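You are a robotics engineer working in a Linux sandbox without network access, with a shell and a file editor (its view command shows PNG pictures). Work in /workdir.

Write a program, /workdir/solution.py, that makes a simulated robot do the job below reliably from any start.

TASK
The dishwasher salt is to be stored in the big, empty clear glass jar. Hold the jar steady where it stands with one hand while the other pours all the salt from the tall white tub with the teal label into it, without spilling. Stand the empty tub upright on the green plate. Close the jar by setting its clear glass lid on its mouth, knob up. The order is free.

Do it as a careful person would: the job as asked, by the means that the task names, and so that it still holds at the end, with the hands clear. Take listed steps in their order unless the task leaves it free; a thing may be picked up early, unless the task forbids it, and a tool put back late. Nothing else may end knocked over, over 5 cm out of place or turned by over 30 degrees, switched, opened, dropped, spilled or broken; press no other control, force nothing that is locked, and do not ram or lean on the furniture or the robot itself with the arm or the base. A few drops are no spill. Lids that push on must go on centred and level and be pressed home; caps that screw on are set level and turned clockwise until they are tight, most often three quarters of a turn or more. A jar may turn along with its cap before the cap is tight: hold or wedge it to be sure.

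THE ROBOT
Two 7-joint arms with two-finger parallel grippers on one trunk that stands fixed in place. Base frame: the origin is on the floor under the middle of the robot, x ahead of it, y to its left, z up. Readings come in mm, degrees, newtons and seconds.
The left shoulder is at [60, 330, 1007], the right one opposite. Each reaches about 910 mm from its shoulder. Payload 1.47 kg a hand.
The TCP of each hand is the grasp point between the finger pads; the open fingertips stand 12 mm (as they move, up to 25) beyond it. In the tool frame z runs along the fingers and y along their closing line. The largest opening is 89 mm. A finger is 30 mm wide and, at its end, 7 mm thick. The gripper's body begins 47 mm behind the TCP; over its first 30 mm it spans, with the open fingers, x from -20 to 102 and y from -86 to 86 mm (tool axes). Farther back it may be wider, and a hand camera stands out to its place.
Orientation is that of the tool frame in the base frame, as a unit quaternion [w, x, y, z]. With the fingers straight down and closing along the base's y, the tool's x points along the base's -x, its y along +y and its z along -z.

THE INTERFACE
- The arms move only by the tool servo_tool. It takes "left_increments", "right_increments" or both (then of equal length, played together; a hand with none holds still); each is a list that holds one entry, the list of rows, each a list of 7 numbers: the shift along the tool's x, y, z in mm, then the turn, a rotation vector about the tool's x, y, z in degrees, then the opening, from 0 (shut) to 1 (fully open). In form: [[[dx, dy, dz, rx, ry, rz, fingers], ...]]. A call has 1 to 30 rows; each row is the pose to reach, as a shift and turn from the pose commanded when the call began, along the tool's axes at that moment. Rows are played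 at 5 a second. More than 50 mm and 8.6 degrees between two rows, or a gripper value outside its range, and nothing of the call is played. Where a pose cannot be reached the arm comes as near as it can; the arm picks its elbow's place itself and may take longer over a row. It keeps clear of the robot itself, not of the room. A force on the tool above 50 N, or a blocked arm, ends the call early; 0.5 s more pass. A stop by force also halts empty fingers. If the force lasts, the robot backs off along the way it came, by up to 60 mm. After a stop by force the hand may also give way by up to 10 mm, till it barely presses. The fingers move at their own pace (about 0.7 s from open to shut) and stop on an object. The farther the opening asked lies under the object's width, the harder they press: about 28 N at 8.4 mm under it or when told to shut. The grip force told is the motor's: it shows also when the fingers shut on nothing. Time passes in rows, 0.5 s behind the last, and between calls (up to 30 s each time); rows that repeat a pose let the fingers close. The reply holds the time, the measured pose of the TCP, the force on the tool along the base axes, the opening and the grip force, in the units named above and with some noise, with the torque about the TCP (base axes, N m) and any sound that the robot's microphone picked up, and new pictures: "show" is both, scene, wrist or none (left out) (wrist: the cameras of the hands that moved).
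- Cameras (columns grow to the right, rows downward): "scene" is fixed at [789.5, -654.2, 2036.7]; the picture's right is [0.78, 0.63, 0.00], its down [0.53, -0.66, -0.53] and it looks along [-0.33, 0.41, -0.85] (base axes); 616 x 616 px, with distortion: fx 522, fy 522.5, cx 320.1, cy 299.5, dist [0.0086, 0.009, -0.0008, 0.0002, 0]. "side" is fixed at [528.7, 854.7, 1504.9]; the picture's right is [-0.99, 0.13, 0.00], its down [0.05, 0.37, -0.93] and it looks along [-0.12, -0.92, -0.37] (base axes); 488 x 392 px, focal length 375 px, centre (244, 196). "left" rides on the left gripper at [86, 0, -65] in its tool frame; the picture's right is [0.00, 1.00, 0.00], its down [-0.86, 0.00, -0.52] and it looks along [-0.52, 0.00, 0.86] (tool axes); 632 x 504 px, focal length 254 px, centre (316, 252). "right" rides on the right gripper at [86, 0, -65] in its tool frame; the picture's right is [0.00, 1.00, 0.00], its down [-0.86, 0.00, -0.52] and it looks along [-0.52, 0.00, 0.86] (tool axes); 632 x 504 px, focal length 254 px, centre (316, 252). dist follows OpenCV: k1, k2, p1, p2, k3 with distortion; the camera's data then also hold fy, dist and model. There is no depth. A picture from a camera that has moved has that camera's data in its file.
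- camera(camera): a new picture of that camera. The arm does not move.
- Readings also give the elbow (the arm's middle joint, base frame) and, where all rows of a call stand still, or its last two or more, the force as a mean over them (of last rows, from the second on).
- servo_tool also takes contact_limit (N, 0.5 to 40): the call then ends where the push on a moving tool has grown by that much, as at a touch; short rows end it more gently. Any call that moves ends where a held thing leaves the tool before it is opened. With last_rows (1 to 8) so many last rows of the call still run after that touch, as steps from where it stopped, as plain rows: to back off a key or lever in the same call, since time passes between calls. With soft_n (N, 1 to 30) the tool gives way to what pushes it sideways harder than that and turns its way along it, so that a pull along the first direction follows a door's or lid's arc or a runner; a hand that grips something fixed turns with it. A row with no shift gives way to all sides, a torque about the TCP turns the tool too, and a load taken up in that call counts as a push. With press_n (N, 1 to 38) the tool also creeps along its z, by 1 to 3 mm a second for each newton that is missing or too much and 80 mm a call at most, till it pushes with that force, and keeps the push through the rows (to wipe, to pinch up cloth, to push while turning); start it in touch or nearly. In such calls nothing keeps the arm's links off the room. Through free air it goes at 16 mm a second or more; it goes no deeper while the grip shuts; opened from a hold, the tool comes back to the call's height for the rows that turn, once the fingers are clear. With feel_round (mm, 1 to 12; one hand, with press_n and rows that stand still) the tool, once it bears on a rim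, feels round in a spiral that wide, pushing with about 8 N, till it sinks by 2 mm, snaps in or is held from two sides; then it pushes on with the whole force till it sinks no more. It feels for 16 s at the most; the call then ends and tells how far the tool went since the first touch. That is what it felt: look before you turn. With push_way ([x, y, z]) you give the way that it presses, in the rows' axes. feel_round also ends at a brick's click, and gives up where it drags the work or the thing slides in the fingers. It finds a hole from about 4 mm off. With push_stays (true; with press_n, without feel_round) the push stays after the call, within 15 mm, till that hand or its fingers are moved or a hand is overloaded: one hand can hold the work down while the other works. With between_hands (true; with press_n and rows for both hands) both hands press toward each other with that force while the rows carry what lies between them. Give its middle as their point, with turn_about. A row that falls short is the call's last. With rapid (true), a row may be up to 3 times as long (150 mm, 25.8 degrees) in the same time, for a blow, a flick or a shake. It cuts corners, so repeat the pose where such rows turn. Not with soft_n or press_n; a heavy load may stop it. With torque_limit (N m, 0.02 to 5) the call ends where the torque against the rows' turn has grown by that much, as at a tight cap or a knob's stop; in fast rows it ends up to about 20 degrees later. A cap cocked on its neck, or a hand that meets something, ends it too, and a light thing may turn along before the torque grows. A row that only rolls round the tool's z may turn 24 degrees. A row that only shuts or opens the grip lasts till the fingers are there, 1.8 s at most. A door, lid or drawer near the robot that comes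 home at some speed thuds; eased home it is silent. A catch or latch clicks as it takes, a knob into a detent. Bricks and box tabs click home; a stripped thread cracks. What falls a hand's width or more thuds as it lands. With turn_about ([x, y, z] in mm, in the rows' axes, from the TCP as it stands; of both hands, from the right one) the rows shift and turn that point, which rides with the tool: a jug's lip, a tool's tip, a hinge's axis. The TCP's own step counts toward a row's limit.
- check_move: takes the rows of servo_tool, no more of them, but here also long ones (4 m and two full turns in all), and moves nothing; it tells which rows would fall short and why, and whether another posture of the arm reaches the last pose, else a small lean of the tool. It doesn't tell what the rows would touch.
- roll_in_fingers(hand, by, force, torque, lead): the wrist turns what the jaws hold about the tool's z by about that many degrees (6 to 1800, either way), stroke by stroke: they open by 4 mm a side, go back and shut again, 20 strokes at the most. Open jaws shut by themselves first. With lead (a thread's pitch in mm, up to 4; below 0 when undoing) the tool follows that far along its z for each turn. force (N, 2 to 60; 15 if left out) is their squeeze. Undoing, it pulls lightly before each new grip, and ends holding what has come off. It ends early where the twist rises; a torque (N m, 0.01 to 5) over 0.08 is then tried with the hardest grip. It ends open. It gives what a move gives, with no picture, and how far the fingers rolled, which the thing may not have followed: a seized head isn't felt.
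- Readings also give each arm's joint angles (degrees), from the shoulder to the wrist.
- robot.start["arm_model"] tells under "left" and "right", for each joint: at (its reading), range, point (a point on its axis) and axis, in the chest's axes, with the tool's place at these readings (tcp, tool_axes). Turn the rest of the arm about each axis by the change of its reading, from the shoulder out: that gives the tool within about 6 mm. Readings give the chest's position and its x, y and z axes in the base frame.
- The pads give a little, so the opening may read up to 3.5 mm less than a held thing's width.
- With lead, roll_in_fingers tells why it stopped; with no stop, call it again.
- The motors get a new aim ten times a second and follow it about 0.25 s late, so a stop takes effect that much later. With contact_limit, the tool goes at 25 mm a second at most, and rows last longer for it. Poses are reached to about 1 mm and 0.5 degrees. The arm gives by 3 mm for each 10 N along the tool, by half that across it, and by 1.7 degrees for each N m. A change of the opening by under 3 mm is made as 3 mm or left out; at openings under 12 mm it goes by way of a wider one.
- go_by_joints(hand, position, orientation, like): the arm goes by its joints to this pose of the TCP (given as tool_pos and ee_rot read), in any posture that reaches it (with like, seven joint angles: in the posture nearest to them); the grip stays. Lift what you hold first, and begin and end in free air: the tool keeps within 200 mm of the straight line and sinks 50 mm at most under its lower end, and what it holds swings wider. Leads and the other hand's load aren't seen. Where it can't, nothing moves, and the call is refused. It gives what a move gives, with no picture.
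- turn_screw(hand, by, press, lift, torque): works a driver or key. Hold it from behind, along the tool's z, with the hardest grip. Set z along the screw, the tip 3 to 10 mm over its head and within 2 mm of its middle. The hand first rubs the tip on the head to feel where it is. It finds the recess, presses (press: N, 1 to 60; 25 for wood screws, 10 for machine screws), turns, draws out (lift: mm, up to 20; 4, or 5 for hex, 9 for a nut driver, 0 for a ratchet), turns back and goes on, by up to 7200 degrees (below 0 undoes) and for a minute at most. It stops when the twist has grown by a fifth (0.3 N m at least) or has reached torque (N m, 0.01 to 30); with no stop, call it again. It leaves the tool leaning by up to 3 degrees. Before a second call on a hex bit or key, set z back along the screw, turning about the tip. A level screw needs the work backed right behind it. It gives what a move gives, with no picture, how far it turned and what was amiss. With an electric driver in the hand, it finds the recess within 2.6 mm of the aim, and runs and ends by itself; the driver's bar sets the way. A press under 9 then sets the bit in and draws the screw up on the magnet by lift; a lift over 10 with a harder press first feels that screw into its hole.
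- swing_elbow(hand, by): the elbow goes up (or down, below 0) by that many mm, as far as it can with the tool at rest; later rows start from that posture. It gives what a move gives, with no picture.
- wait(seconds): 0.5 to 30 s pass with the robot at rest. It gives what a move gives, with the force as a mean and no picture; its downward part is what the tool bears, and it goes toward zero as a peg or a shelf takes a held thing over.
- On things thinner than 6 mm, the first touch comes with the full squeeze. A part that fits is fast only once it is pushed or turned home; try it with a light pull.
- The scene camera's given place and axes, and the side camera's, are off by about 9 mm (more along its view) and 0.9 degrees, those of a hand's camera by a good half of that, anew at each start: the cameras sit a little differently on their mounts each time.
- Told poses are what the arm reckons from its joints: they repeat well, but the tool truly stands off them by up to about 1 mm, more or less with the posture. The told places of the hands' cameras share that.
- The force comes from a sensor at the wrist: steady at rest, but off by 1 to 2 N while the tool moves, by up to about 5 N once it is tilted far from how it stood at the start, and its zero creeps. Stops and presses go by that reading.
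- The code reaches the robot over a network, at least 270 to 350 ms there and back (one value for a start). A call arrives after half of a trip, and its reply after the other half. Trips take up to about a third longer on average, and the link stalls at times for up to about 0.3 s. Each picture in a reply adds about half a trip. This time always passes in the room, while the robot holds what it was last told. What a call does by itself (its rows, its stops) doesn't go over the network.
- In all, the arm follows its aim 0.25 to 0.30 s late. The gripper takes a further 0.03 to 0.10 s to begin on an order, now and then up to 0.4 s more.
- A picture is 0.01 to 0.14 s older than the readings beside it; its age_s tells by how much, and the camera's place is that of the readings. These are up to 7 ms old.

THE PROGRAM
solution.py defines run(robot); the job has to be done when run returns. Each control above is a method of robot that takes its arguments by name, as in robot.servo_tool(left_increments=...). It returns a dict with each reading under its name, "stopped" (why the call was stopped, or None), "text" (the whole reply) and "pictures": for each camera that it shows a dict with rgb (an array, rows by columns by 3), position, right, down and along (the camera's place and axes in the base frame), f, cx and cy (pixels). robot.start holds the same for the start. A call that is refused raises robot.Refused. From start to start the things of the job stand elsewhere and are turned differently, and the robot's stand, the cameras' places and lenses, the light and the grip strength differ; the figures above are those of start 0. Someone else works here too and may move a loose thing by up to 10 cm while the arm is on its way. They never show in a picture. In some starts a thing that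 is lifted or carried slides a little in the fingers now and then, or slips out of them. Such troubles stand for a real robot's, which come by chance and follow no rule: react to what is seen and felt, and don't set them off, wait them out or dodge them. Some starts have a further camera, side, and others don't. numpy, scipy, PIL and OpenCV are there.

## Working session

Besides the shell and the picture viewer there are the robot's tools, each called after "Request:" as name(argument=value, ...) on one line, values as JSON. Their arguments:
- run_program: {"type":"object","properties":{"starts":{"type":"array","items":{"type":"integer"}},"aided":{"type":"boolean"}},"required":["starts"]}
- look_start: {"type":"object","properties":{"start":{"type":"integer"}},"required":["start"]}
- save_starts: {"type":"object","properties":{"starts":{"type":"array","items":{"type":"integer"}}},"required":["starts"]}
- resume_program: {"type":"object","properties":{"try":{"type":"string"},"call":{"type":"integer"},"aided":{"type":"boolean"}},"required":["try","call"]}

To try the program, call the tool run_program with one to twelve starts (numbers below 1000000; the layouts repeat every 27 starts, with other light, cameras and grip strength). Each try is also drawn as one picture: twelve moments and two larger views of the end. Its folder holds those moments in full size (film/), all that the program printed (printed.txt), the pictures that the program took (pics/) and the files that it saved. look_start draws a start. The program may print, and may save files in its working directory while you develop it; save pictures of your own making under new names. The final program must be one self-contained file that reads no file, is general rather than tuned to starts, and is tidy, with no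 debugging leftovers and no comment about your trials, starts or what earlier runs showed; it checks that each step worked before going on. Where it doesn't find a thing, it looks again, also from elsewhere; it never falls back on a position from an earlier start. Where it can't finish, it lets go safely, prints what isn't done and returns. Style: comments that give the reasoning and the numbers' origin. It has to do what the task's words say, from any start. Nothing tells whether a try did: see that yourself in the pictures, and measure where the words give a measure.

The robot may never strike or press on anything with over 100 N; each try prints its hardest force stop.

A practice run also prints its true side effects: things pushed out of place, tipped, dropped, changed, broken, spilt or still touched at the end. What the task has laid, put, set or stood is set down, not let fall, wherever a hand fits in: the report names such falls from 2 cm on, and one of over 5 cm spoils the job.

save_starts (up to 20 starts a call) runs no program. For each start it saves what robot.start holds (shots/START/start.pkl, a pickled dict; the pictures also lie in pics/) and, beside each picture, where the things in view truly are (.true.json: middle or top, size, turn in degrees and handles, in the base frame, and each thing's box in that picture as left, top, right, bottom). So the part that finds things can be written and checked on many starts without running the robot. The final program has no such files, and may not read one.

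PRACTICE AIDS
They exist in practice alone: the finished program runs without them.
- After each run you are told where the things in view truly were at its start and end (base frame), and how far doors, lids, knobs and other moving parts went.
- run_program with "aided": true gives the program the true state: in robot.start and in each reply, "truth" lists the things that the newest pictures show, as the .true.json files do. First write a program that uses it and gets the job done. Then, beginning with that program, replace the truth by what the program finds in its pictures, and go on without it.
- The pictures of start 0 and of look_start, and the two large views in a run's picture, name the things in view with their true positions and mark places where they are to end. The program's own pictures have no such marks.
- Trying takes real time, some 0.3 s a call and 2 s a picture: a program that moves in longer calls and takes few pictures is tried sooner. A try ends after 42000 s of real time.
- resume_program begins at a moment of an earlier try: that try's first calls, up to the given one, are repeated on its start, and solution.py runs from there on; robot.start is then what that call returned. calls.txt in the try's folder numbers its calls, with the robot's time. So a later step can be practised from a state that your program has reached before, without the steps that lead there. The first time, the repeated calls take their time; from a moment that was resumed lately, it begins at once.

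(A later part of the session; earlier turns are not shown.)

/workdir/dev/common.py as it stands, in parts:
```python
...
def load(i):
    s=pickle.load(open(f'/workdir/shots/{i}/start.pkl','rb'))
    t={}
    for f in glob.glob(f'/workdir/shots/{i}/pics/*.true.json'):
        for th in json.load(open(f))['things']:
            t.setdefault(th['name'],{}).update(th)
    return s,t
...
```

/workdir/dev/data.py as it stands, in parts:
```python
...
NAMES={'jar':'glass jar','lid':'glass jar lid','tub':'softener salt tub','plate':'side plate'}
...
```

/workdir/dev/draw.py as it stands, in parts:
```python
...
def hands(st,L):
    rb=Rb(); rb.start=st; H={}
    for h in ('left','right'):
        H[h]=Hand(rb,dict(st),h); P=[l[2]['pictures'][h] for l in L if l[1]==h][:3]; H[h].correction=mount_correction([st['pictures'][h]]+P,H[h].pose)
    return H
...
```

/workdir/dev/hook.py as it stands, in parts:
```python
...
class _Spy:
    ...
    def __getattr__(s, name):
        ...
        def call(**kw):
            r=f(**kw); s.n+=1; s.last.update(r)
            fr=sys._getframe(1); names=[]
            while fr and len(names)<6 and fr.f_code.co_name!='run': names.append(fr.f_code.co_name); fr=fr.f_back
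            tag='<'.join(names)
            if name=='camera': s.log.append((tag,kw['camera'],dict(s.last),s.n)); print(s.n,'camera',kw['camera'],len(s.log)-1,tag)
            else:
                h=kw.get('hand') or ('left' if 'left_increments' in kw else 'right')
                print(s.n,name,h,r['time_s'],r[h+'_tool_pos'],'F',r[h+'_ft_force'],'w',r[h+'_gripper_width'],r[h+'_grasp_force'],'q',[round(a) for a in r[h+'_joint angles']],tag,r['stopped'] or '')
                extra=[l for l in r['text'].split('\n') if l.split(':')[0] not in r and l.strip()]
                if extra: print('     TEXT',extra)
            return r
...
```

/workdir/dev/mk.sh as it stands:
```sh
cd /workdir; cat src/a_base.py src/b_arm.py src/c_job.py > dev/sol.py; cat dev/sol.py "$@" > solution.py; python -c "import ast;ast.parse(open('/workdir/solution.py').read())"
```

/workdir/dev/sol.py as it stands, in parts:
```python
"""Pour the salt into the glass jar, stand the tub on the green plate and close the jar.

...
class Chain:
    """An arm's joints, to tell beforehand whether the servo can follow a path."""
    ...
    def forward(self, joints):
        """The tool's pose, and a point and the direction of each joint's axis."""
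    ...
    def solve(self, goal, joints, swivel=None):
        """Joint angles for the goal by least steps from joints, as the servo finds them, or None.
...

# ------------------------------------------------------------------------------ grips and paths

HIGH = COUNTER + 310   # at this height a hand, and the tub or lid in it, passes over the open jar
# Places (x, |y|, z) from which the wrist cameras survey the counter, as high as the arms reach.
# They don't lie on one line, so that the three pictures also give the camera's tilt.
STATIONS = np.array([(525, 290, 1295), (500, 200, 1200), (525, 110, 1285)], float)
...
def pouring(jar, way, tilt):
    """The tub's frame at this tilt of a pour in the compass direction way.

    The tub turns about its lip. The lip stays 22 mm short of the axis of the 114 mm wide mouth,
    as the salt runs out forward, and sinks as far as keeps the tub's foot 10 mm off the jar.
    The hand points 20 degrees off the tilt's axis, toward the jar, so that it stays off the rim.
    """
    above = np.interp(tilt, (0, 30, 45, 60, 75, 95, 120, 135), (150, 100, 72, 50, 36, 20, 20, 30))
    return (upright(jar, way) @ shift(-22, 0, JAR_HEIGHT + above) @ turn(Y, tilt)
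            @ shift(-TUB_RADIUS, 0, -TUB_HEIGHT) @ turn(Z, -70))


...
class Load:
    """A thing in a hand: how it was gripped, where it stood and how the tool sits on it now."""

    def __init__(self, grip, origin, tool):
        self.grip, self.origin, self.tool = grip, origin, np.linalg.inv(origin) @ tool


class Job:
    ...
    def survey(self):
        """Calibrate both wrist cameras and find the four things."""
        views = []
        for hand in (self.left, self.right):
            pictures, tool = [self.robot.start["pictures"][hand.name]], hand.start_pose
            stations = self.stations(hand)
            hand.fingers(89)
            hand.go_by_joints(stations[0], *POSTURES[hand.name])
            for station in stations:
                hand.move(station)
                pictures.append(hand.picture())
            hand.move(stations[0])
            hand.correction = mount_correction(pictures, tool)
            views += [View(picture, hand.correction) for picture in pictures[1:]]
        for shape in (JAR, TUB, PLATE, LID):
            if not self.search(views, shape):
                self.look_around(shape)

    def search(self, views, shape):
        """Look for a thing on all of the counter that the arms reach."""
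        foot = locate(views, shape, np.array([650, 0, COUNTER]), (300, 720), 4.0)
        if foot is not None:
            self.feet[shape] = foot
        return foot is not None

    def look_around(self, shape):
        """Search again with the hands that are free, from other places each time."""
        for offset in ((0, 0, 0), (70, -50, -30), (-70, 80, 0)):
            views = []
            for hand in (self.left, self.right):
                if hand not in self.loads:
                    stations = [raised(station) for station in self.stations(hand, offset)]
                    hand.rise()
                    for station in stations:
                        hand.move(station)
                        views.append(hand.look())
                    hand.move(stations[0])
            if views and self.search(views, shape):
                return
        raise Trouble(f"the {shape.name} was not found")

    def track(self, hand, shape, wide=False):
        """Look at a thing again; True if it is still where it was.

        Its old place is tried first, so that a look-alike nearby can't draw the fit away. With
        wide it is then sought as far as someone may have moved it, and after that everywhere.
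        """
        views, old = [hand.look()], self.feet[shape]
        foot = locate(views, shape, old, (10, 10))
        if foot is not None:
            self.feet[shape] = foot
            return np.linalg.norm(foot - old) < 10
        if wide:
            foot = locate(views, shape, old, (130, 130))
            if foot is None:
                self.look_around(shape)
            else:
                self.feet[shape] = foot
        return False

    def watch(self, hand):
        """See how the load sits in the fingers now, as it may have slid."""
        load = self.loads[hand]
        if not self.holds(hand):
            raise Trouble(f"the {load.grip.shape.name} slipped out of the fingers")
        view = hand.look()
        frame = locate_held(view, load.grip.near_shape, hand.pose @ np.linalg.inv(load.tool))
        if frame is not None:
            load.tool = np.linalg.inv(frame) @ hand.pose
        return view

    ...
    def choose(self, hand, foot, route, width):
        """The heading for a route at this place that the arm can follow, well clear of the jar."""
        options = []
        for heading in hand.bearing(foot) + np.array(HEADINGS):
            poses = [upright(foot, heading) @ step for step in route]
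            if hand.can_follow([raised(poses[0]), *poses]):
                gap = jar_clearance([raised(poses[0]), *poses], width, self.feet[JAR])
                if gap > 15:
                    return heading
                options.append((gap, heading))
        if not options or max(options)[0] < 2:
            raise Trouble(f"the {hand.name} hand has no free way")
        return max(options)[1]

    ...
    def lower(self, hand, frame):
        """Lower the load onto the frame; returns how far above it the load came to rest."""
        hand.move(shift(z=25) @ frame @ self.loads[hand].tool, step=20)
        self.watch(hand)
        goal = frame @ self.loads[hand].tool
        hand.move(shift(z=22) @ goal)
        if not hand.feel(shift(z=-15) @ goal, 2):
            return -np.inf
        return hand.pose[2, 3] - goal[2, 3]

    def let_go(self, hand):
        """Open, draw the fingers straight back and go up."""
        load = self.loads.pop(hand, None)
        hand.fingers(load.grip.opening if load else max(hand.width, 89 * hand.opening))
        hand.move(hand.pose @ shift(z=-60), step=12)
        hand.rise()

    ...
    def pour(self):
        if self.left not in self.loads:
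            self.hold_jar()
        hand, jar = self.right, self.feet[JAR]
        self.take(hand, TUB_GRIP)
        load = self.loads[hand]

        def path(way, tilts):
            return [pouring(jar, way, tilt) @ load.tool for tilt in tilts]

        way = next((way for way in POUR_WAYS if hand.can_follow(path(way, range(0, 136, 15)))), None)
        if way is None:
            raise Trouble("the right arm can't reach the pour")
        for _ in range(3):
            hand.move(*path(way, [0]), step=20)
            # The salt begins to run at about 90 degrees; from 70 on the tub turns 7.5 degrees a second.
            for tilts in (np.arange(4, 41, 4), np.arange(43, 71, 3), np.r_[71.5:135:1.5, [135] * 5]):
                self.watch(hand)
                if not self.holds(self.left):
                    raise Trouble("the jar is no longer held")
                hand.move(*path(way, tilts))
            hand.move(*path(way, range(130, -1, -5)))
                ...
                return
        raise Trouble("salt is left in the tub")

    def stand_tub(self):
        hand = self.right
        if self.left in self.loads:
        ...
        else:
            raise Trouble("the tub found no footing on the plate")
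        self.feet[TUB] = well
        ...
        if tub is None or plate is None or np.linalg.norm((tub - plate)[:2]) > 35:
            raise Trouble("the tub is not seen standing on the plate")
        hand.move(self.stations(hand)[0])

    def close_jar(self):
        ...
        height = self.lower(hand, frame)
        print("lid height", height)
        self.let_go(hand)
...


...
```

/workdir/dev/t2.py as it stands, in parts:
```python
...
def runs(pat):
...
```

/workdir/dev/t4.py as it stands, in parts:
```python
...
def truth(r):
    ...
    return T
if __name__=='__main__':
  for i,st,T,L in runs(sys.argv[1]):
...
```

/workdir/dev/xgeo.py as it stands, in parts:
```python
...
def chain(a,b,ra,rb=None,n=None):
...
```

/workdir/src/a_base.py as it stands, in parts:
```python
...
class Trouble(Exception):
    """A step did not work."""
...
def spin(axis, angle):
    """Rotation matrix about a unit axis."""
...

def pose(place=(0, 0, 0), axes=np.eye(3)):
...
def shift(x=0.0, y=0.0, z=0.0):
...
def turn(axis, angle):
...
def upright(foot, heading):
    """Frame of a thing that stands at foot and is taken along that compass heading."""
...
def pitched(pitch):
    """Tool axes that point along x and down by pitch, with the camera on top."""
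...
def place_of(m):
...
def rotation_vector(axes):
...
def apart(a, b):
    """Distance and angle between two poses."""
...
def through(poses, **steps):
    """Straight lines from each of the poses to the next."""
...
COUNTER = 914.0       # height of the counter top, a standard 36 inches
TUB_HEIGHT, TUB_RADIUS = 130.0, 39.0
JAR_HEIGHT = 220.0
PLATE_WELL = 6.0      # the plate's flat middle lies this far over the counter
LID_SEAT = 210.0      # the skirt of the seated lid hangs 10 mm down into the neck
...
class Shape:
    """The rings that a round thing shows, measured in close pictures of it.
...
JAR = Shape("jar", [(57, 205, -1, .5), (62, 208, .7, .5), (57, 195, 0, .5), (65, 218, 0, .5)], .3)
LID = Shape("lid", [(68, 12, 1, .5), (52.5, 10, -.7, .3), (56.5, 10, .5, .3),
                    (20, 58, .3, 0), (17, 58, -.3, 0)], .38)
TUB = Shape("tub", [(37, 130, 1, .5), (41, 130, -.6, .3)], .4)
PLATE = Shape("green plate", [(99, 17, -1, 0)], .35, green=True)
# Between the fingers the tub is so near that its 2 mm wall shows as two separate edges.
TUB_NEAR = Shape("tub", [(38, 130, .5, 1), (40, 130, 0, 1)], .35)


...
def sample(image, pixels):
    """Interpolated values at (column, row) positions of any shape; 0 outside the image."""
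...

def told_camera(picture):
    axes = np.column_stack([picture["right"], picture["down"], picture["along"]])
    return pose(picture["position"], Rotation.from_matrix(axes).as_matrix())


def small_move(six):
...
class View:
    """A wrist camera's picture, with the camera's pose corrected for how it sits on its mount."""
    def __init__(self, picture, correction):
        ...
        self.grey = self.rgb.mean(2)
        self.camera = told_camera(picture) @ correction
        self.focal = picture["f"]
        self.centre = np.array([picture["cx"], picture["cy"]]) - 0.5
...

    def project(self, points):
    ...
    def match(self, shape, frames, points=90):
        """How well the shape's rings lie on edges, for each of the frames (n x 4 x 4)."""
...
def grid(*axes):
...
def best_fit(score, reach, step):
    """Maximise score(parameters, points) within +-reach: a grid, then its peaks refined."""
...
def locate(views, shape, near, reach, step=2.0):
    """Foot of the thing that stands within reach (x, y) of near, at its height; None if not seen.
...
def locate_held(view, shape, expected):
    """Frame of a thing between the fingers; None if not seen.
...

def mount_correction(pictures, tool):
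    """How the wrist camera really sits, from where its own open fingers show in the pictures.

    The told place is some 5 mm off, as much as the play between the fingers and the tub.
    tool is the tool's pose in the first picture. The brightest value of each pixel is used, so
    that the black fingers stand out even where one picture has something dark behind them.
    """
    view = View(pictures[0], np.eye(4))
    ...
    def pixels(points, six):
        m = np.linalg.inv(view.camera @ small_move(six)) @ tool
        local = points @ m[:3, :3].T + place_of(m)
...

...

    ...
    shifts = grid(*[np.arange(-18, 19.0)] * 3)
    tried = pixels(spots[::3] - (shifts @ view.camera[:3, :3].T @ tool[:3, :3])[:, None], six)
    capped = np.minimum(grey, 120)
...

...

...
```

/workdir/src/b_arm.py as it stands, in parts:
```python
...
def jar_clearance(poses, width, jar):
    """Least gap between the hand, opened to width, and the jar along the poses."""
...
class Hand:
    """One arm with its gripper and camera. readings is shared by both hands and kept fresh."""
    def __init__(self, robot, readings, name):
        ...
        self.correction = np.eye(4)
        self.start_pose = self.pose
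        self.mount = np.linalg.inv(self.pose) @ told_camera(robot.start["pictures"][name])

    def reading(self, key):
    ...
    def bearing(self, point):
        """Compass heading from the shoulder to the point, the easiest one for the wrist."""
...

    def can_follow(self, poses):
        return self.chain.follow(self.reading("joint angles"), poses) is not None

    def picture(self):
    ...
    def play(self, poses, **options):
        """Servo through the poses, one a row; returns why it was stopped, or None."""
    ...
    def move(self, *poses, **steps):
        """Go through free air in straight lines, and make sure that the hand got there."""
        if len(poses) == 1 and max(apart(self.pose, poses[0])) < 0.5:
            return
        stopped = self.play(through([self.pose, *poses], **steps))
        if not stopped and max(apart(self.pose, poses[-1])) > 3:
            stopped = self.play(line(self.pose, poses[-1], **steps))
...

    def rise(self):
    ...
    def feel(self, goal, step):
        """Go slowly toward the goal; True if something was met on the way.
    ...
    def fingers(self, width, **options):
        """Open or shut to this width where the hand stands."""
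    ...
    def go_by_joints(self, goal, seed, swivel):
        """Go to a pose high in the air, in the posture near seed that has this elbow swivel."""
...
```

```bash
cd /workdir; cp -r src src_old1; python - <<'E'
import re
a=open('src/a_base.py').read()
a=a.replace('''TUB_NEAR = Shape("tub", [(38, 130, .5, 1), (40, 130, 0, 1)], .35)
''','''TUB_NEAR = Shape("tub", [(38, 130, .5, 1), (40, 130, 0, 1)], .3)
# Seen at a slant from close by, the jar shows the foot of its neck and its shoulder best.
JAR_NEAR = Shape("jar", [(61, 184, .5, .3), (66, 184, -.5, 0), (63, 210, .5, .3), (57, 212, -.5, 0),
                         (54, 194, 0, .5), (90, 158, .5, .3), (86, 152, -.5, 0), (83, 170, 0, .5)], .2)
''')
a=a.replace('''def told_camera(picture):
''','''# The wrist cameras in tool axes: the given place, and a view tipped 31 degrees toward the fingers.
MOUNT = pose((86.3, 0, -64.9), spin(Y, -31.1) @ spin(Z, 90))


def told_camera(picture):
''')
a=a.replace('''        self.camera = told_camera(picture) @ correction
''','''        self.tool = told_camera(picture) @ np.linalg.inv(MOUNT)
        self.camera = told_camera(picture) @ correction
''')
a=a.replace('def mount_correction(pictures, tool):','def mount_correction(pictures):')
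a=a.replace('''    tool is the tool's pose in the first picture. The brightest value of each pixel is used, so
    that the black fingers stand out even where one picture has something dark behind them.
''','''    The brightest value of each pixel is used, so that the black fingers stand out even where one
    picture has something dark behind them.
''')
a=a.replace('m = np.linalg.inv(view.camera @ small_move(six)) @ tool','m = np.linalg.inv(MOUNT @ small_move(six))')
a=a.replace('(shifts @ view.camera[:3, :3].T @ tool[:3, :3])[:, None]','(shifts @ MOUNT[:3, :3].T)[:, None]')
open('src/a_base.py','w').write(a)
b=open('src/b_arm.py').read()
b=b.replace('''        self.start_pose = self.pose
        self.mount = np.linalg.inv(self.pose) @ told_camera(robot.start["pictures"][name])
''','')
b=b.replace('''        if len(poses) == 1 and max(apart(self.pose, poses[0])) < 0.5:
            return
        stopped = self.play(through([self.pose, *poses], **steps))
''','''        if all(max(apart(self.pose, p)) < 1 for p in poses):
            return
        # The last pose comes twice, to let the arm settle.
        stopped = self.play(through([self.pose, *poses, poses[-1]], **steps))
''')
b=b[:b.index('\n\n# ------------------------------------------------------------------------------ grips and paths')] if 'grips and paths' in b else b
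open('src/b_arm.py','w').write(b)
E
tail -5 src/b_arm.py; head -5 src/c_job.py
cat > src/c_job.py <<'E'


# ------------------------------------------------------------------------------ grips and paths

HIGH = COUNTER + 310   # at this height a hand, and the tub or lid in it, passes over the open jar
# Places (x, |y|, z) from which the wrist cameras survey the counter, as high as the arms reach.
# They don't lie on one line, so that the three pictures also give the camera's tilt.
STATIONS = np.array([(525, 290, 1295), (500, 200, 1200), (525, 110, 1285)], float)
# Elbow postures to start from: joint angles near them and the swivel. The right elbow stands well
# out, which leaves its wrist the whole roll of the pour.
POSTURES = {"left": ((0, 0, 0, 90, 0, 60, 0), 30), "right": ((-60, 50, 70, 120, -60, 40, 90), 60)}
HEADINGS = (0, 15, -15, 30, -30, 45, -45, 60, -60)   # turns away from the easiest heading
PINCH_SIDE = 70        # compass direction from the jar's axis to the pinch: left and a little ahead
LID_HEADING = -30      # about the direction from the left shoulder to the middle of the counter
POUR_WAYS = (115, 100, 130, 90)   # compass directions in which the salt may run, best first


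def raised(m, height=HIGH):
    return shift(z=max(0.0, height - m[2, 3])) @ m


def overhead(heading):
    """The tool, in the jar's frame, with the camera looking straight down from 410 mm."""
    return upright(410 * Z, heading) @ pose(axes=pitched(59)) @ pose(-place_of(MOUNT))


class Grip:
    """How a thing is taken.

    stops are the tool's poses in the thing's frame on the way in, each with the shape that the
    camera sees from there. The first two lie above the thing and the last is the grip itself.
    opening is the fingers' width on the way, width the range in which they end on the thing.
    """

    def __init__(self, stops, opening, width):
        self.stops, self.opening, self.width = stops, opening, width
        self.tool, self.shape = stops[-1]


# The tub is taken at half height from the side, 5 mm short of its axis to keep the gripper's body
# off it; 20 degrees of pitch lift the wrist off the counter and let the camera look into the tub.
# It tips before the wrist feels it, so the hand looks every 25 mm, too short a push to upset it.
ON_TUB = pose((-5, 0, 63), pitched(20))
TUB_GRIP = Grip([(shift(-75, 0, 247) @ ON_TUB, TUB), (shift(-75, 0, 110) @ ON_TUB, TUB),
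                 (shift(-75, 0, 30) @ ON_TUB, TUB), (shift(-50, 0, 20) @ ON_TUB, TUB_NEAR),
                 (shift(-25, 0, 10) @ ON_TUB, TUB_NEAR), (ON_TUB, TUB_NEAR)], 89, (70, 83))
# The lid is taken by its knob, 37 mm wide at 60 mm height. At 55 degrees of pitch the arm reaches
# far and the camera looks straight down on the lid.
ON_LID = pose((0, 0, 60), pitched(55)) @ shift(z=-8)
LID_GRIP = Grip([(shift(z=244) @ ON_LID, LID), (shift(z=70) @ ON_LID, LID), (ON_LID, LID)], 67, (30, 42))
# The jar is wider than the jaws, so they pinch its lip. They lean out by 35 degrees, as the lip's
# flare does, and 25 degrees toward the robot, which leaves the mouth to the other hand.
ON_JAR = (pose((59, -3.5, 205), spin(Y, 35) @ np.column_stack([-Y, -X, -Z]) @ spin(Y, 25))
          @ shift(z=-25))
JAR_GRIP = Grip([(overhead(LID_HEADING - PINCH_SIDE), JAR), (ON_JAR @ shift(z=-50), JAR_NEAR),
                 (ON_JAR, JAR_NEAR)], 31, (4, 20))
BACK = shift(z=-60)    # draws the open fingers clear of what they held


def pouring(jar, way, tilt):
    """The tub's frame at this tilt of a pour in the compass direction way.

    The tub turns about its lip. The lip stays 22 mm short of the axis of the 114 mm wide mouth,
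    as the salt runs out forward, and sinks as far as keeps the tub's foot 10 mm off the jar.
    The hand points 20 degrees off the tilt's axis, toward the jar, so that it stays off the rim.
    """
    above = np.interp(tilt, (0, 30, 45, 60, 75, 95, 120, 135), (150, 100, 72, 50, 36, 20, 20, 30))
    return (upright(jar, way) @ shift(-22, 0, JAR_HEIGHT + above) @ turn(Y, tilt)
            @ shift(-TUB_RADIUS, 0, -TUB_HEIGHT) @ turn(Z, -70))


def salt_left(view, tub):
    """Whether grains show on the tub's floor: their contrast is about 0.3, the bare floor's 0.05."""
    spots = grid(*[np.arange(-27, 28.0)] * 2, [5.0])
    spots = spots[np.hypot(spots[:, 0], spots[:, 1]) < 27] @ tub[:3, :3].T + place_of(tub)
    image = np.log(view.grey + 20)
    grains = cv2.GaussianBlur(image, (0, 0), 2) - cv2.GaussianBlur(image, (0, 0), 6)
    return np.percentile(sample(grains, view.project(spots)), 99) > 0.12


# ------------------------------------------------------------------------------------- the job

class Load:
    """A thing in a hand: how it was gripped, where it stood and how the tool sits on it now."""

    def __init__(self, grip, origin, tool):
        self.grip, self.origin, self.tool = grip, origin, np.linalg.inv(origin) @ tool


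class Job:
    def __init__(self, robot):
        self.robot = robot
        readings = dict(robot.start)
        self.left, self.right = Hand(robot, readings, "left"), Hand(robot, readings, "right")
        self.feet = {}     # by name: where each thing was last seen standing
        self.loads = {}    # by hand: what it holds
        self.troubled = False

    # -- looking

    def survey(self):
        """Calibrate both wrist cameras and find the four things."""
        views = []
        for hand in (self.left, self.right):
            pictures, stations = [self.robot.start["pictures"][hand.name]], hand.stations()
            hand.fingers(89)
            hand.go_by_joints(stations[0], *POSTURES[hand.name])
            for station in stations:
                hand.move(station)
                pictures.append(hand.picture())
            hand.move(stations[0])
            hand.correction = mount_correction(pictures)
            views += [View(picture, hand.correction) for picture in pictures[1:]]
        for shape in (JAR, TUB, PLATE, LID):
            if not self.search(views, shape):
                self.look_around(shape)

    def search(self, views, shape):
        """Look for a thing on all of the counter that the arms reach."""
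        foot = locate(views, shape, np.array([650, 0, COUNTER]), (300, 720), 4.0)
        if foot is not None:
            self.feet[shape.name] = foot
        return foot is not None

    def look_around(self, shape):
        """Search again with the hands that are free, from other places each time."""
        self.feet.pop(shape.name, None)
        free = [hand for hand in (self.left, self.right) if hand not in self.loads]
        for offset in ((0, 0, 0), (70, -50, -30), (-70, 80, 0)):
            views = []
            for hand in free:
                hand.rise()
                hand.move(hand.stations()[0])
            for hand in free:
                for station in hand.stations(offset):
                    hand.move(raised(station))
                    views.append(hand.look())
                hand.move(hand.stations()[0])
            if views and self.search(views, shape):
                return

    def foot(self, shape):
        """Where a thing stands; it is sought if that isn't known."""
        if shape.name not in self.feet:
            self.look_around(shape)
        if shape.name not in self.feet:
            raise Trouble(f"the {shape.name} was not found")
        return self.feet[shape.name]

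    def track(self, hand, shape, wide):
        """Look at a thing again; True if it is still where it was.

        Its old place is tried first, so that a look-alike nearby can't draw the fit away. With
        wide it is then sought as far as someone may have moved it, and after that everywhere.
        """
        views, old = [hand.look()], self.foot(shape)
        foot = locate(views, shape, old, (10, 10))
        if foot is None and wide:
            foot = locate(views, shape, old, (130, 130))
            if foot is None:
                self.look_around(shape)
        if foot is not None:
            self.feet[shape.name] = foot
        return foot is not None and np.linalg.norm(foot - old) < 8

    def holds(self, hand):
        least, most = self.loads[hand].grip.width
        return least < hand.width < most

    def watch(self, hand):
        """See how the load sits in the fingers now, as it may have slid; returns the view."""
        load = self.loads[hand]
        if not self.holds(hand):
            raise Trouble(f"the {load.grip.shape.name} slipped out of the fingers")
        view = hand.look()
        frame = locate_held(view, load.grip.shape, view.tool @ np.linalg.inv(load.tool))
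        if frame is not None:
            load.tool = np.linalg.inv(frame) @ view.tool
        return view

    # -- taking and putting

    def choose(self, hand, foot, route, width):
        """The heading for a route at this place that the arm can follow, well clear of the jar."""
        options = []
        for heading in hand.bearing(foot) + np.array(HEADINGS):
            poses = [upright(foot, heading) @ step for step in route]
            if hand.can_follow([raised(poses[0]), *poses]):
                gap = jar_clearance([raised(poses[0]), *poses], width, self.foot(JAR))
                if gap > 15:
                    return heading
                options.append((gap, heading))
        if not options or max(options)[0] < 2:
            raise Trouble(f"the {hand.name} hand has no free way")
        return max(options)[1]

    def approach(self, hand, stops, opening, heading=None):
        """Go in by the stops, looking at the thing from each; returns the thing's frame.

        Where it has moved, or the hand meets something, the hand backs out and starts again.
        """
        route, shape = [tool for tool, _ in stops], stops[0][1]
        for _ in range(6):
            hand.rise()
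            foot = self.foot(shape)
            frame = upright(foot, self.choose(hand, foot, route, opening) if heading is None else heading)
            hand.opening, passed = opening / 89, []
            hand.move(raised(frame @ route[0]))
            for tool, look in stops:
                if len(passed) < 2:
                    hand.move(frame @ tool)
                elif hand.feel(frame @ tool, 5):
                    break
                if not self.track(hand, look, wide=not passed):
                    break
                frame[:3, 3] = self.foot(shape)
                passed.append(hand.pose)
            else:
                return frame
            hand.move(*reversed(passed), step=20)
        raise Trouble(f"the {hand.name} hand did not get to the {shape.name}")

    def grip(self, hand, grip, heading=None):
        frame = self.approach(hand, grip.stops, grip.opening, heading)
        hand.move(frame @ grip.tool)
        self.loads[hand] = load = Load(grip, frame, frame @ grip.tool)
        hand.fingers(0)
        load.tool = np.linalg.inv(frame) @ hand.pose
        if not self.holds(hand):
            raise Trouble(f"the {grip.shape.name} is not between the fingers")

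    def take(self, hand, grip):
        """Grip the tub or the lid, see that it comes along, and lift it to the carrying height."""
        self.grip(hand, grip)
        self.watch(hand)
        hand.move(shift(z=30) @ hand.pose, step=8)
        self.watch(hand)
        hand.move(raised(hand.pose), step=20)
        self.watch(hand)

    def lower(self, hand, frame):
        """Lower the load onto the frame; returns how far above it the load came to rest."""
        load = self.loads[hand]
        hand.move(shift(z=35) @ frame @ load.tool, step=20)
        self.watch(hand)
        goal = frame @ load.tool
        hand.move(shift(z=32) @ goal)
        hand.feel(shift(z=-15) @ goal, 2)
        return hand.pose[2, 3] - goal[2, 3]

    def let_go(self, hand):
        """Open, draw the fingers straight back and go up."""
        hand.fingers(self.loads[hand].grip.opening)
        del self.loads[hand]
        hand.move(hand.pose @ BACK, step=12)
        hand.rise()

    def put_back(self, hand):
        """Stand the load where it came from, feeling for the counter from as high as it may hang."""
        load = self.loads[hand]
        goal = load.origin @ load.tool
        if np.linalg.norm(place_of(hand.pose)[:2] - place_of(goal)[:2]) > 30:
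            hand.rise()
            hand.move(raised(goal), step=20)
        hand.move(shift(z=min(60, hand.pose[2, 3] - goal[2, 3])) @ goal, step=20)
        hand.feel(shift(z=-15) @ goal, 2)

    # -- the steps

    def pour(self):
        """Hold the jar with the left hand and empty the tub into it with the right."""
        self.grip(self.left, JAR_GRIP, PINCH_SIDE)
        hand, jar = self.right, self.foot(JAR)
        self.take(hand, TUB_GRIP)
        load = self.loads[hand]

        def path(way, tilts):
            return [pouring(jar, way, tilt) @ load.tool for tilt in tilts]

        way = next((way for way in POUR_WAYS if hand.can_follow(path(way, range(0, 136, 15)))), None)
        if way is None:
            raise Trouble("the right arm can't reach the pour")
        hand.move(*path(way, [0]), step=20)
        for _ in range(3):
            try:
                # The salt begins to run at about 90 degrees; from 70 on the tub turns 7.5 degrees a second.
                for tilts in (np.arange(4, 41, 4), np.arange(43, 71, 3), np.r_[71.5:135:1.5, [135] * 5]):
                    self.watch(hand)
                    if not self.holds(self.left):
                        raise Trouble("the jar is no longer held")
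                    hand.move(*path(way, tilts))
            finally:
                tilt = np.degrees(np.arccos(min(1.0, (hand.pose @ np.linalg.inv(load.tool))[2, 2])))
                hand.move(*path(way, [*np.arange(tilt - 5, 0, -5), 0]))
            if not salt_left(self.watch(hand), hand.pose @ np.linalg.inv(load.tool)):
                return self.let_go(self.left)
        raise Trouble("salt is left in the tub")

    def stand_tub(self):
        """Stand the tub in the middle of the plate.

        The tub hides the plate from its own hand, so the left hand watches it from above the jar.
        """
        hand = self.right
        if hand not in self.loads:
            self.take(hand, TUB_GRIP)
        for _ in range(4):
            well, tool = self.foot(PLATE) + PLATE_WELL * Z, self.loads[hand].tool
            hand.rise()
            frame = upright(well, self.choose(hand, well, [tool, tool @ BACK], 89))
            hand.move(raised(frame @ tool), shift(z=35) @ frame @ tool, step=25)
            self.left.move(raised(upright(self.foot(JAR), PINCH_SIDE) @ ON_JAR @ BACK))
            seen = locate([self.left.look()], PLATE, self.foot(PLATE), (130, 130), 4.0)
            if seen is not None and np.linalg.norm(seen - self.foot(PLATE)) > 20:
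                self.feet[PLATE.name] = seen
            elif abs(self.lower(hand, frame)) < 4:
                break
        else:
            del self.feet[PLATE.name]
            raise Trouble("the tub found no footing on the plate")
        self.feet[TUB.name] = well
        self.let_go(hand)
        self.track(hand, TUB, wide=True)
        plate = locate([hand.look()], PLATE, self.foot(PLATE), (130, 130), 4.0)
        if plate is None or np.linalg.norm((self.foot(TUB) - plate)[:2]) > 35:
            del self.feet[PLATE.name]
            raise Trouble("the tub is not seen standing on the plate")
        hand.move(hand.stations()[0])

    def close_jar(self):
        """Set the lid into the jar's mouth.

        Its skirt has 4 mm of play in the neck. On the rim it would rest 8 mm or more too high.
        """
        hand = self.left
        self.approach(hand, [(overhead(0), JAR)], LID_GRIP.opening, LID_HEADING)
        self.take(hand, LID_GRIP)
        seat = upright(self.foot(JAR) + LID_SEAT * Z, LID_HEADING)
        hover = shift(z=60) @ seat @ self.loads[hand].tool
        hand.move(raised(hand.pose, hover[2, 3]), hover, step=25)
        view = self.watch(hand)
        locate([view], JAR, self.foot(JAR), (10, 10))
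        for _ in range(3):
            height = self.lower(hand, seat)
            print("lid height", round(height, 1))
            if 4.5 < height < 15:
                on_rim = hand.pose
                hand.play([on_rim] * 3, press_n=8, feel_round=8, push_way=(-Z @ on_rim[:3, :3]).tolist())
                height -= on_rim[2, 3] - hand.pose[2, 3]
                print("lid height", round(height, 1))
            if -7 < height < 4.5:
                break
        else:
            raise Trouble("the lid did not sink into the jar's mouth")
        self.let_go(hand)
        hand.move(upright(self.foot(JAR), LID_HEADING) @ shift(z=30) @ overhead(0))
        if locate([hand.look()], LID, place_of(seat), (10, 10)) is None:
            raise Trouble("the lid is not seen on the jar")

    def park(self):
        for hand in (self.left, self.right):
            hand.move(raised(hand.pose, HIGH + 40), hand.stations()[0])

    # -- when a step fails

    def recover(self):
        """Put back what is held and bring both hands up, so that a step can start afresh."""
        for hand in (self.right, self.left):
            if hand in self.loads:
                if self.holds(hand) and self.loads[hand].grip is not JAR_GRIP:
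                    self.put_back(hand)
                self.let_go(hand)
            hand.rise()
        self.park()

    def attempt(self, step):
        """Try a step up to four times; True once it has worked."""
        for _ in range(4):
            try:
                if self.troubled:
                    self.recover()
                    self.troubled = False
                step()
                return True
            except (Trouble, self.robot.Refused) as trouble:
                print(f"{step.__name__}: {trouble}")
                self.troubled = True
        return False


def run(robot):
    job = Job(robot)
    poured = job.attempt(job.survey) and job.attempt(job.pour)
    # While there is salt in the tub, the tub stays off the plate and the jar stays open.
    steps = {"pouring the salt into the jar": poured,
             "standing the tub on the plate": poured and job.attempt(job.stand_tub),
             "closing the jar": poured and job.attempt(job.close_jar),
             "taking the hands away": job.attempt(job.park)}
    undone = [step for step, done in steps.items() if not done]
    print("Not done: " + ", ".join(undone) if undone else "Done.")
E
python - <<'E'
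b=open('/workdir/src/b_arm.py').read()
b=b.replace('''    def can_follow(self, poses):''','''    def stations(self, offset=(0, 0, 0)):
        side = (1, np.sign(self.chain.shoulder[1]), 1)
        return [pose(place * side, pitched(62)) for place in STATIONS + offset]

    def can_follow(self, poses):''')
open('/workdir/src/b_arm.py','w').write(b)
E
sed -i 's/mount_correction(\[st\[.pictures.\]\[h\]\]+P,H\[h\].pose)/mount_correction([st["pictures"][h]]+P)/' dev/draw.py dev/t4.py
sh dev/mk.sh dev/hook.py; python - <<'E'
import sys; sys.path.insert(0,'/workdir/dev')
from draw import *
print(MOUNT, rotation_vector(MOUNT[:3,:3]))
for i,st,T,L in runs('009*'):
    H=hands(st,L)
    for k,(tag,h,r,n) in enumerate(L[1:],1):
        if 'hold_jar' in tag:
            v=View(r['pictures'][h],H[h].correction); t=np.r_[truth(r)[NAMES['jar']]['centre'][:2],914]
            def sc(off,points):
                fr=np.tile(pose(t),(len(off),1,1)); fr[:,:2,3]+=off; return v.match(JAR_NEAR,fr,points)
            print(i,k,best_fit(sc,(10,10),(2,2)),best_fit(lambda o,p: sc(o,p)*(np.abs(o).max(1)>15),(100,100),(2,2)))
E
```

```text
        joints = self.chain.solve(goal, seed, swivel)
        self.readings.update(self.robot.go_by_joints(
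            hand=self.name, position=place_of(goal).tolist(),
            orientation=np.roll(Rotation.from_matrix(goal[:3, :3]).as_quat(), 1).tolist(),
            like=[float(angle) for angle in (seed if joints is None else joints)]))


# ------------------------------------------------------------------------------ grips and paths

HIGH = COUNTER + 310   # at this height a hand, and the tub or lid in it, passes over the open jar
[[  0.    -0.86  -0.52  86.3 ]
 [  1.     0.     0.     0.  ]
 [  0.    -0.52   0.86 -64.9 ]
 [  0.     0.     0.     1.  ]] [-24.37 -24.37  87.58]
14 7 (array([ 1.16, -1.76]), np.float64(0.3674317908890475)) (array([ 5.6, 17.6]), np.float64(0.15731090461293196))
14 8 (array([1.76, 0.  ]), np.float64(0.43706873438615174)) (array([24.6 , 45.24]), np.float64(0.11214970530010605))
18 7 (array([-1.24, -2.6 ]), np.float64(0.3379904520262057)) (array([ 2.12, 15.04]), np.float64(0.15748406129518344))
18 8 (array([-1.92, -4.84]), np.float64(0.4124119512952839)) (array([-15.04,  -3.96]), np.float64(0.13461791478061522))
20 7 (array([-2.44, -0.4 ]), np.float64(0.32604005292698823)) (array([ 2.4, 17.6]), np.float64(0.1929694222623104))
20 8 (array([-0.56,  0.76]), np.float64(0.46335348414435734)) (array([21.56, 38.56]), np.float64(0.12903940425758711))
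21 7 (array([-2. , -1.4]), np.float64(0.37160737974534525)) (array([-16. ,  -5.6]), np.float64(0.1556466308005465))
21 8 (array([-0.6 , -0.84]), np.float64(0.36407198551438114)) (array([11.6, 28. ]), np.float64(0.10683180226639534))
21 9 (array([-2.24, -1.16]), np.float64(0.37900363928298264)) (array([-15.76,  -6.  ]), np.float64(0.15045077230436088))
21 10 (array([-0.4 , -1.16]), np.float64(0.35091643578818127)) (array([19.44, 38.84]), np.float64(0.10459381099794753))
21 11 (array([-2.36, -1.4 ]), np.float64(0.38026450332289685)) (array([-16.16,  -6.32]), np.float64(0.1479925237421541))
21 12 (array([-0.76, -1.24]), np.float64(0.3481779546284364)) (array([19.44, 38.84]), np.float64(0.10134066216616376))
21 13 (array([-2.16, -1.76]), np.float64(0.376621463966453)) (array([-16.  , -14.16]), np.float64(0.1524236755194504))
21 14 (array([-0.4 , -1.16]), np.float64(0.3759584840941537)) (array([11.6, 28.4]), np.float64(0.1028899866313833))
21 15 (array([-1.84, -1.4 ]), np.float64(0.3729369992539042)) (array([-13.96, -15.44]), np.float64(0.15171973059724272))
21 16 (array([-0.6 , -1.16]), np.float64(0.3524992277950126)) (array([19.6 , 39.16]), np.float64(0.10941693473854336))
21 17 (array([-1.84, -1.4 ]), np.float64(0.3760369975810132)) (array([-15.84,  -6.16]), np.float64(0.15586226563740477))
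21 18 (array([-0.56, -1.16]), np.float64(0.3617563126632954)) (array([19.6 , 37.44]), np.float64(0.10285310839920693))
```

```bash
cd /workdir; sed -i 's/(83, 170, 0, .5)\], .2)/(83, 170, 0, .5)], .23)/' src/a_base.py; sh dev/mk.sh dev/hook.py; cat dev/data.py | head -30; cat > dev/dry.py <<'E'
import sys; sys.path.insert(0,'/workdir/dev')
import sol; from sol import *
from data import pickle,glob,NAMES
import json,io,contextlib
class Refused(Exception): pass
class Fake:
    Refused=Refused
    def __init__(s,st):
        s.start=st; s.ch={h:Chain(st,h) for h in('left','right')}; s.q={h:np.array(st[h+'_joint angles'],float) for h in s.ch}; s.w={'left':89,'right':89}; s.obj={'left':12,'right':75}; s.minself=1e9
    def rep(s):
        r={'stopped':None}
        for h in s.ch:
            m=s.ch[h].forward(s.q[h])[0]; r[h+'_tool_pos']=place_of(m); r[h+'_ee_rot']=np.roll(Rotation.from_matrix(m[:3,:3]).as_quat(),1); r[h+'_joint angles']=s.q[h]; r[h+'_gripper_width']=s.w[h]
        return r
    def servo_tool(s,left_increments=None,right_increments=None,**k):
        h='left' if left_increments else 'right'; rows=(left_increments or right_increments)[0]; m=s.ch[h].forward(s.q[h])[0]
        for row in rows:
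            q=s.ch[h].solve(m@small_move(np.array(row[:6])),s.q[h])
            if q is not None: s.q[h]=q
            s.w[h]=row[6]*89 if row[6]>0 else s.obj[h]
        return s.rep()
    def go_by_joints(s,hand,position,orientation,like):
        s.q[hand]=np.array(like); return s.rep()
class Dry(Job):
    def survey(s):
        for hand in (s.left,s.right):
            hand.readings.update(s.robot.rep()); st=hand.stations(); hand.go_by_joints(st[0],*POSTURES[hand.name]); hand.move(*st,st[0])
        s.feet.update(s.T)
    def track(s,*a,**k): return True
    def watch(s,hand): pass
    def lower(s,hand,frame): hand.move(shift(z=35)@frame@s.loads[hand].tool,frame@s.loads[hand].tool); return 0
    def close_jar(s): s.robot.obj['left']=37; Job.close_jar(s)
    def choose(s,hand,foot,route,width):
        h=Job.choose(s,hand,foot,route,width); p=[upright(foot,h)@x for x in route]; s.info.append((round(h-hand.bearing(foot)),round(jar_clearance([raised(p[0]),*p],width,s.foot(JAR))))); return h
    def look_around(s,shape): pass
Hand.look=lambda s:None; sol.salt_left=lambda *a:False; sol.locate=lambda v,sh,near,*a:near
def layout(i):
    T={}
    for f in glob.glob(f'/workdir/shots/{i}/pics/*.true.json')+glob.glob(f'/workdir/shots/{i}/*.true.json'):
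        d=json.load(open(f)); d=d if isinstance(d,list) else d.get('things',d)
        for t in d: T.setdefault(t['name'],t)
    return {s.name:np.array([*T[NAMES[k]]['centre'][:2],914.]) for k,s in (('jar',JAR),('lid',LID),('tub',TUB),('plate',PLATE)) if NAMES[k] in T}
def dry(st,T):
    j=Dry(Fake(st)); j.T=dict(T); j.info=[]
    for step in (j.survey,j.pour,j.stand_tub,j.close_jar,j.park):
        try:
            with contextlib.redirect_stdout(io.StringIO()): step()
        except Trouble as e:
            import traceback; tb=[f'{f.name}:{f.lineno}' for f in traceback.extract_tb(e.__traceback__)][1:]
            return f'{step.__name__}: {e} {tb}',j.info
    return None,j.info
RAD={'jar':93,'lid':70,'tub':40,'green plate':100}
if __name__=='__main__':
    rng=np.random.default_rng(int(sys.argv[2]) if len(sys.argv)>2 else 0)
    for i in range(27):
        st=pickle.load(open(f'/workdir/shots/{i}/start.pkl','rb')); T=layout(i)
        if len(T)<4: print(i,'missing'); continue
        if sys.argv[1]=='plain': print(i,[T[k][:2].round().tolist() for k in T],*dry(st,T),flush=True); continue
        for k in T:
            while True:
                a=rng.uniform(0,2*np.pi); U=dict(T); U[k]=T[k]+rng.uniform(60,100)*np.array([np.cos(a),np.sin(a),0])
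                if all(np.linalg.norm(U[k]-U[o])>RAD[k]+RAD[o]+20 for o in T if o!=k): break
            e,info=dry(st,U)
            if e: print(i,k,[U[k][:2].round().tolist() for k in U],e,info,flush=True)
E
time python dev/dry.py plain
```

```text
import sys; sys.path.insert(0,'/workdir/dev')
from common import *
NAMES={'jar':'glass jar','lid':'glass jar lid','tub':'softener salt tub','plate':'side plate'}
def dataset():
    for f in sorted(glob.glob('/workdir/runs/00[67]_start*/log.pkl'),key=lambda f:int(f.split('start')[1].split('/')[0])):
        i=int(f.split('start')[1].split('/')[0]); L=pickle.load(open(f,'rb')); st=L[0][2]; T={}
        for t in st['truth']: T.setdefault(t['name'],t)
        yield i,st,{k:np.array([*T[n]['centre'][:2],914.]) for k,n in NAMES.items()},{(l[0],l[1]):l[2] for l in L[1:]}
0 [[489.0, 4.0], [480.0, 269.0], [558.0, -220.0], [540.0, -476.0]] None [(0, 60), (0, 272), (0, 107)]
1 [[517.0, 73.0], [600.0, 328.0], [564.0, -127.0], [514.0, -368.0]] None [(0, 53), (0, 261), (0, 91)]
2 [[547.0, 27.0], [511.0, 240.0], [604.0, -138.0], [528.0, -566.0]] None [(15, 33), (0, 377), (0, 70)]
3 [[553.0, 85.0], [526.0, 323.0], [572.0, -94.0], [499.0, -384.0]] None [(0, 39), (0, 296), (0, 79)]
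4 [[573.0, 124.0], [554.0, 368.0], [495.0, -69.0], [583.0, -317.0]] None [(0, 83), (0, 266), (0, 79)]
5 [[625.0, 61.0], [710.0, 345.0], [722.0, -126.0], [628.0, -329.0]] None [(0, 30), (0, 216), (0, 119)]
6 [[591.0, 82.0], [599.0, 293.0], [631.0, -106.0], [587.0, -462.0]] None [(0, 43), (0, 349), (0, 47)]
7 [[609.0, -3.0], [585.0, 277.0], [575.0, -268.0], [574.0, -483.0]] None [(0, 119), (0, 291), (0, 123)]
8 [[676.0, 84.0], [601.0, 299.0], [664.0, -109.0], [656.0, -434.0]] None [(0, 53), (0, 334), (0, 83)]
9 [[588.0, 48.0], [582.0, 293.0], [672.0, -136.0], [600.0, -515.0]] None [(0, 27), (0, 355), (0, 83)]
10 [[510.0, 71.0], [566.0, 272.0], [491.0, -203.0], [517.0, -474.0]] None [(0, 132), (0, 341), (0, 38)]
11 [[656.0, 69.0], [604.0, 278.0], [590.0, -134.0], [661.0, -378.0]] None [(0, 79), (0, 266), (0, 68)]
12 [[663.0, 61.0], [656.0, 272.0], [674.0, -156.0], [620.0, -359.0]] None [(0, 71), (0, 251), (0, 52)]
13 [[518.0, 67.0], [544.0, 286.0], [633.0, -158.0], [512.0, -377.0]] None [(0, 70), (0, 263), (0, 54)]
14 [[628.0, 93.0], [676.0, 300.0], [621.0, -142.0], [591.0, -363.0]] None [(0, 93), (0, 284), (0, 41)]
15 [[634.0, 9.0], [727.0, 234.0], [696.0, -199.0], [630.0, -490.0]] None [(0, 43), (0, 302), (0, 68)]
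16 [[481.0, 75.0], [609.0, 295.0], [535.0, -132.0], [526.0, -332.0]] None [(0, 60), (0, 228), (0, 74)]
17 [[495.0, 52.0], [504.0, 284.0], [457.0, -140.0], [516.0, -365.0]] None [(0, 61), (0, 235), (0, 69)]
18 [[630.0, 50.0], [529.0, 305.0], [642.0, -132.0], [514.0, -310.0]] None [(0, 41), (0, 233), (0, 130)]
19 [[526.0, 172.0], [573.0, 362.0], [635.0, -90.0], [527.0, -459.0]] None [(0, 113), (0, 431), (0, 19)]
20 [[565.0, 35.0], [687.0, 281.0], [765.0, -246.0], [555.0, -284.0]] None [(0, 125), (0, 157), (0, 96)]
21 [[561.0, 10.0], [565.0, 248.0], [467.0, -192.0], [515.0, -512.0]] None [(15, 101), (0, 324), (0, 79)]
22 [[538.0, 123.0], [611.0, 387.0], [536.0, -83.0], [528.0, -321.0]] None [(0, 67), (0, 272), (0, 95)]
23 [[494.0, 111.0], [533.0, 347.0], [616.0, -81.0], [518.0, -287.0]] None [(0, 49), (0, 227), (0, 66)]
24 [[663.0, 107.0], [644.0, 356.0], [701.0, -83.0], [633.0, -367.0]] None [(0, 44), (0, 300), (0, 85)]
25 [[601.0, 91.0], [618.0, 309.0], [539.0, -105.0], [564.0, -416.0]] None [(0, 74), (0, 327), (0, 51)]
26 [[598.0, 111.0], [602.0, 358.0], [672.0, -97.0], [629.0, -320.0]] None [(0, 56), (0, 254), (0, 78)]
real	0m14.205s
user	0m14.022s
sys	0m0.288s
```

```bash
cd /workdir; (python dev/dry.py moved 1 > /tmp/d1.txt &  python dev/dry.py moved 2 > /tmp/d2.txt; wait); cat /tmp/d1.txt /tmp/d2.txt | cut -c1-260
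```

```text
24 jar [[724.0, 134.0], [644.0, 356.0], [701.0, -83.0], [633.0, -367.0]] pour: the left hand did not get where it should: out of reach ['pour:829', 'let_go:789', 'rise:505', 'move:502'] [(0, 78)]
8 jar [[745.0, 103.0], [601.0, 299.0], [664.0, -109.0], [656.0, -434.0]] pour: the left hand did not get where it should: out of reach ['pour:805', 'grip:757', 'approach:744', 'move:502'] []
11 jar [[718.0, 95.0], [604.0, 278.0], [590.0, -134.0], [661.0, -378.0]] pour: the left hand did not get where it should: out of reach ['pour:829', 'let_go:789', 'rise:505', 'move:502'] [(0, 133)]
12 jar [[747.0, 49.0], [656.0, 272.0], [674.0, -156.0], [620.0, -359.0]] pour: the left hand did not get where it should: out of reach ['pour:805', 'grip:757', 'approach:744', 'move:502'] []
15 lid [[634.0, 9.0], [800.0, 300.0], [696.0, -199.0], [630.0, -490.0]] close_jar: the left hand has no free way ['close_jar:32', 'close_jar:870', 'take:767', 'grip:757', 'approach:739', 'choose:34', 'choose:727'] [(0, 43), (0, 302)]
24 jar [[745.0, 131.0], [644.0, 356.0], [701.0, -83.0], [633.0, -367.0]] pour: the left hand did not get where it should: out of reach ['pour:805', 'grip:757', 'approach:744', 'move:502'] []
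```

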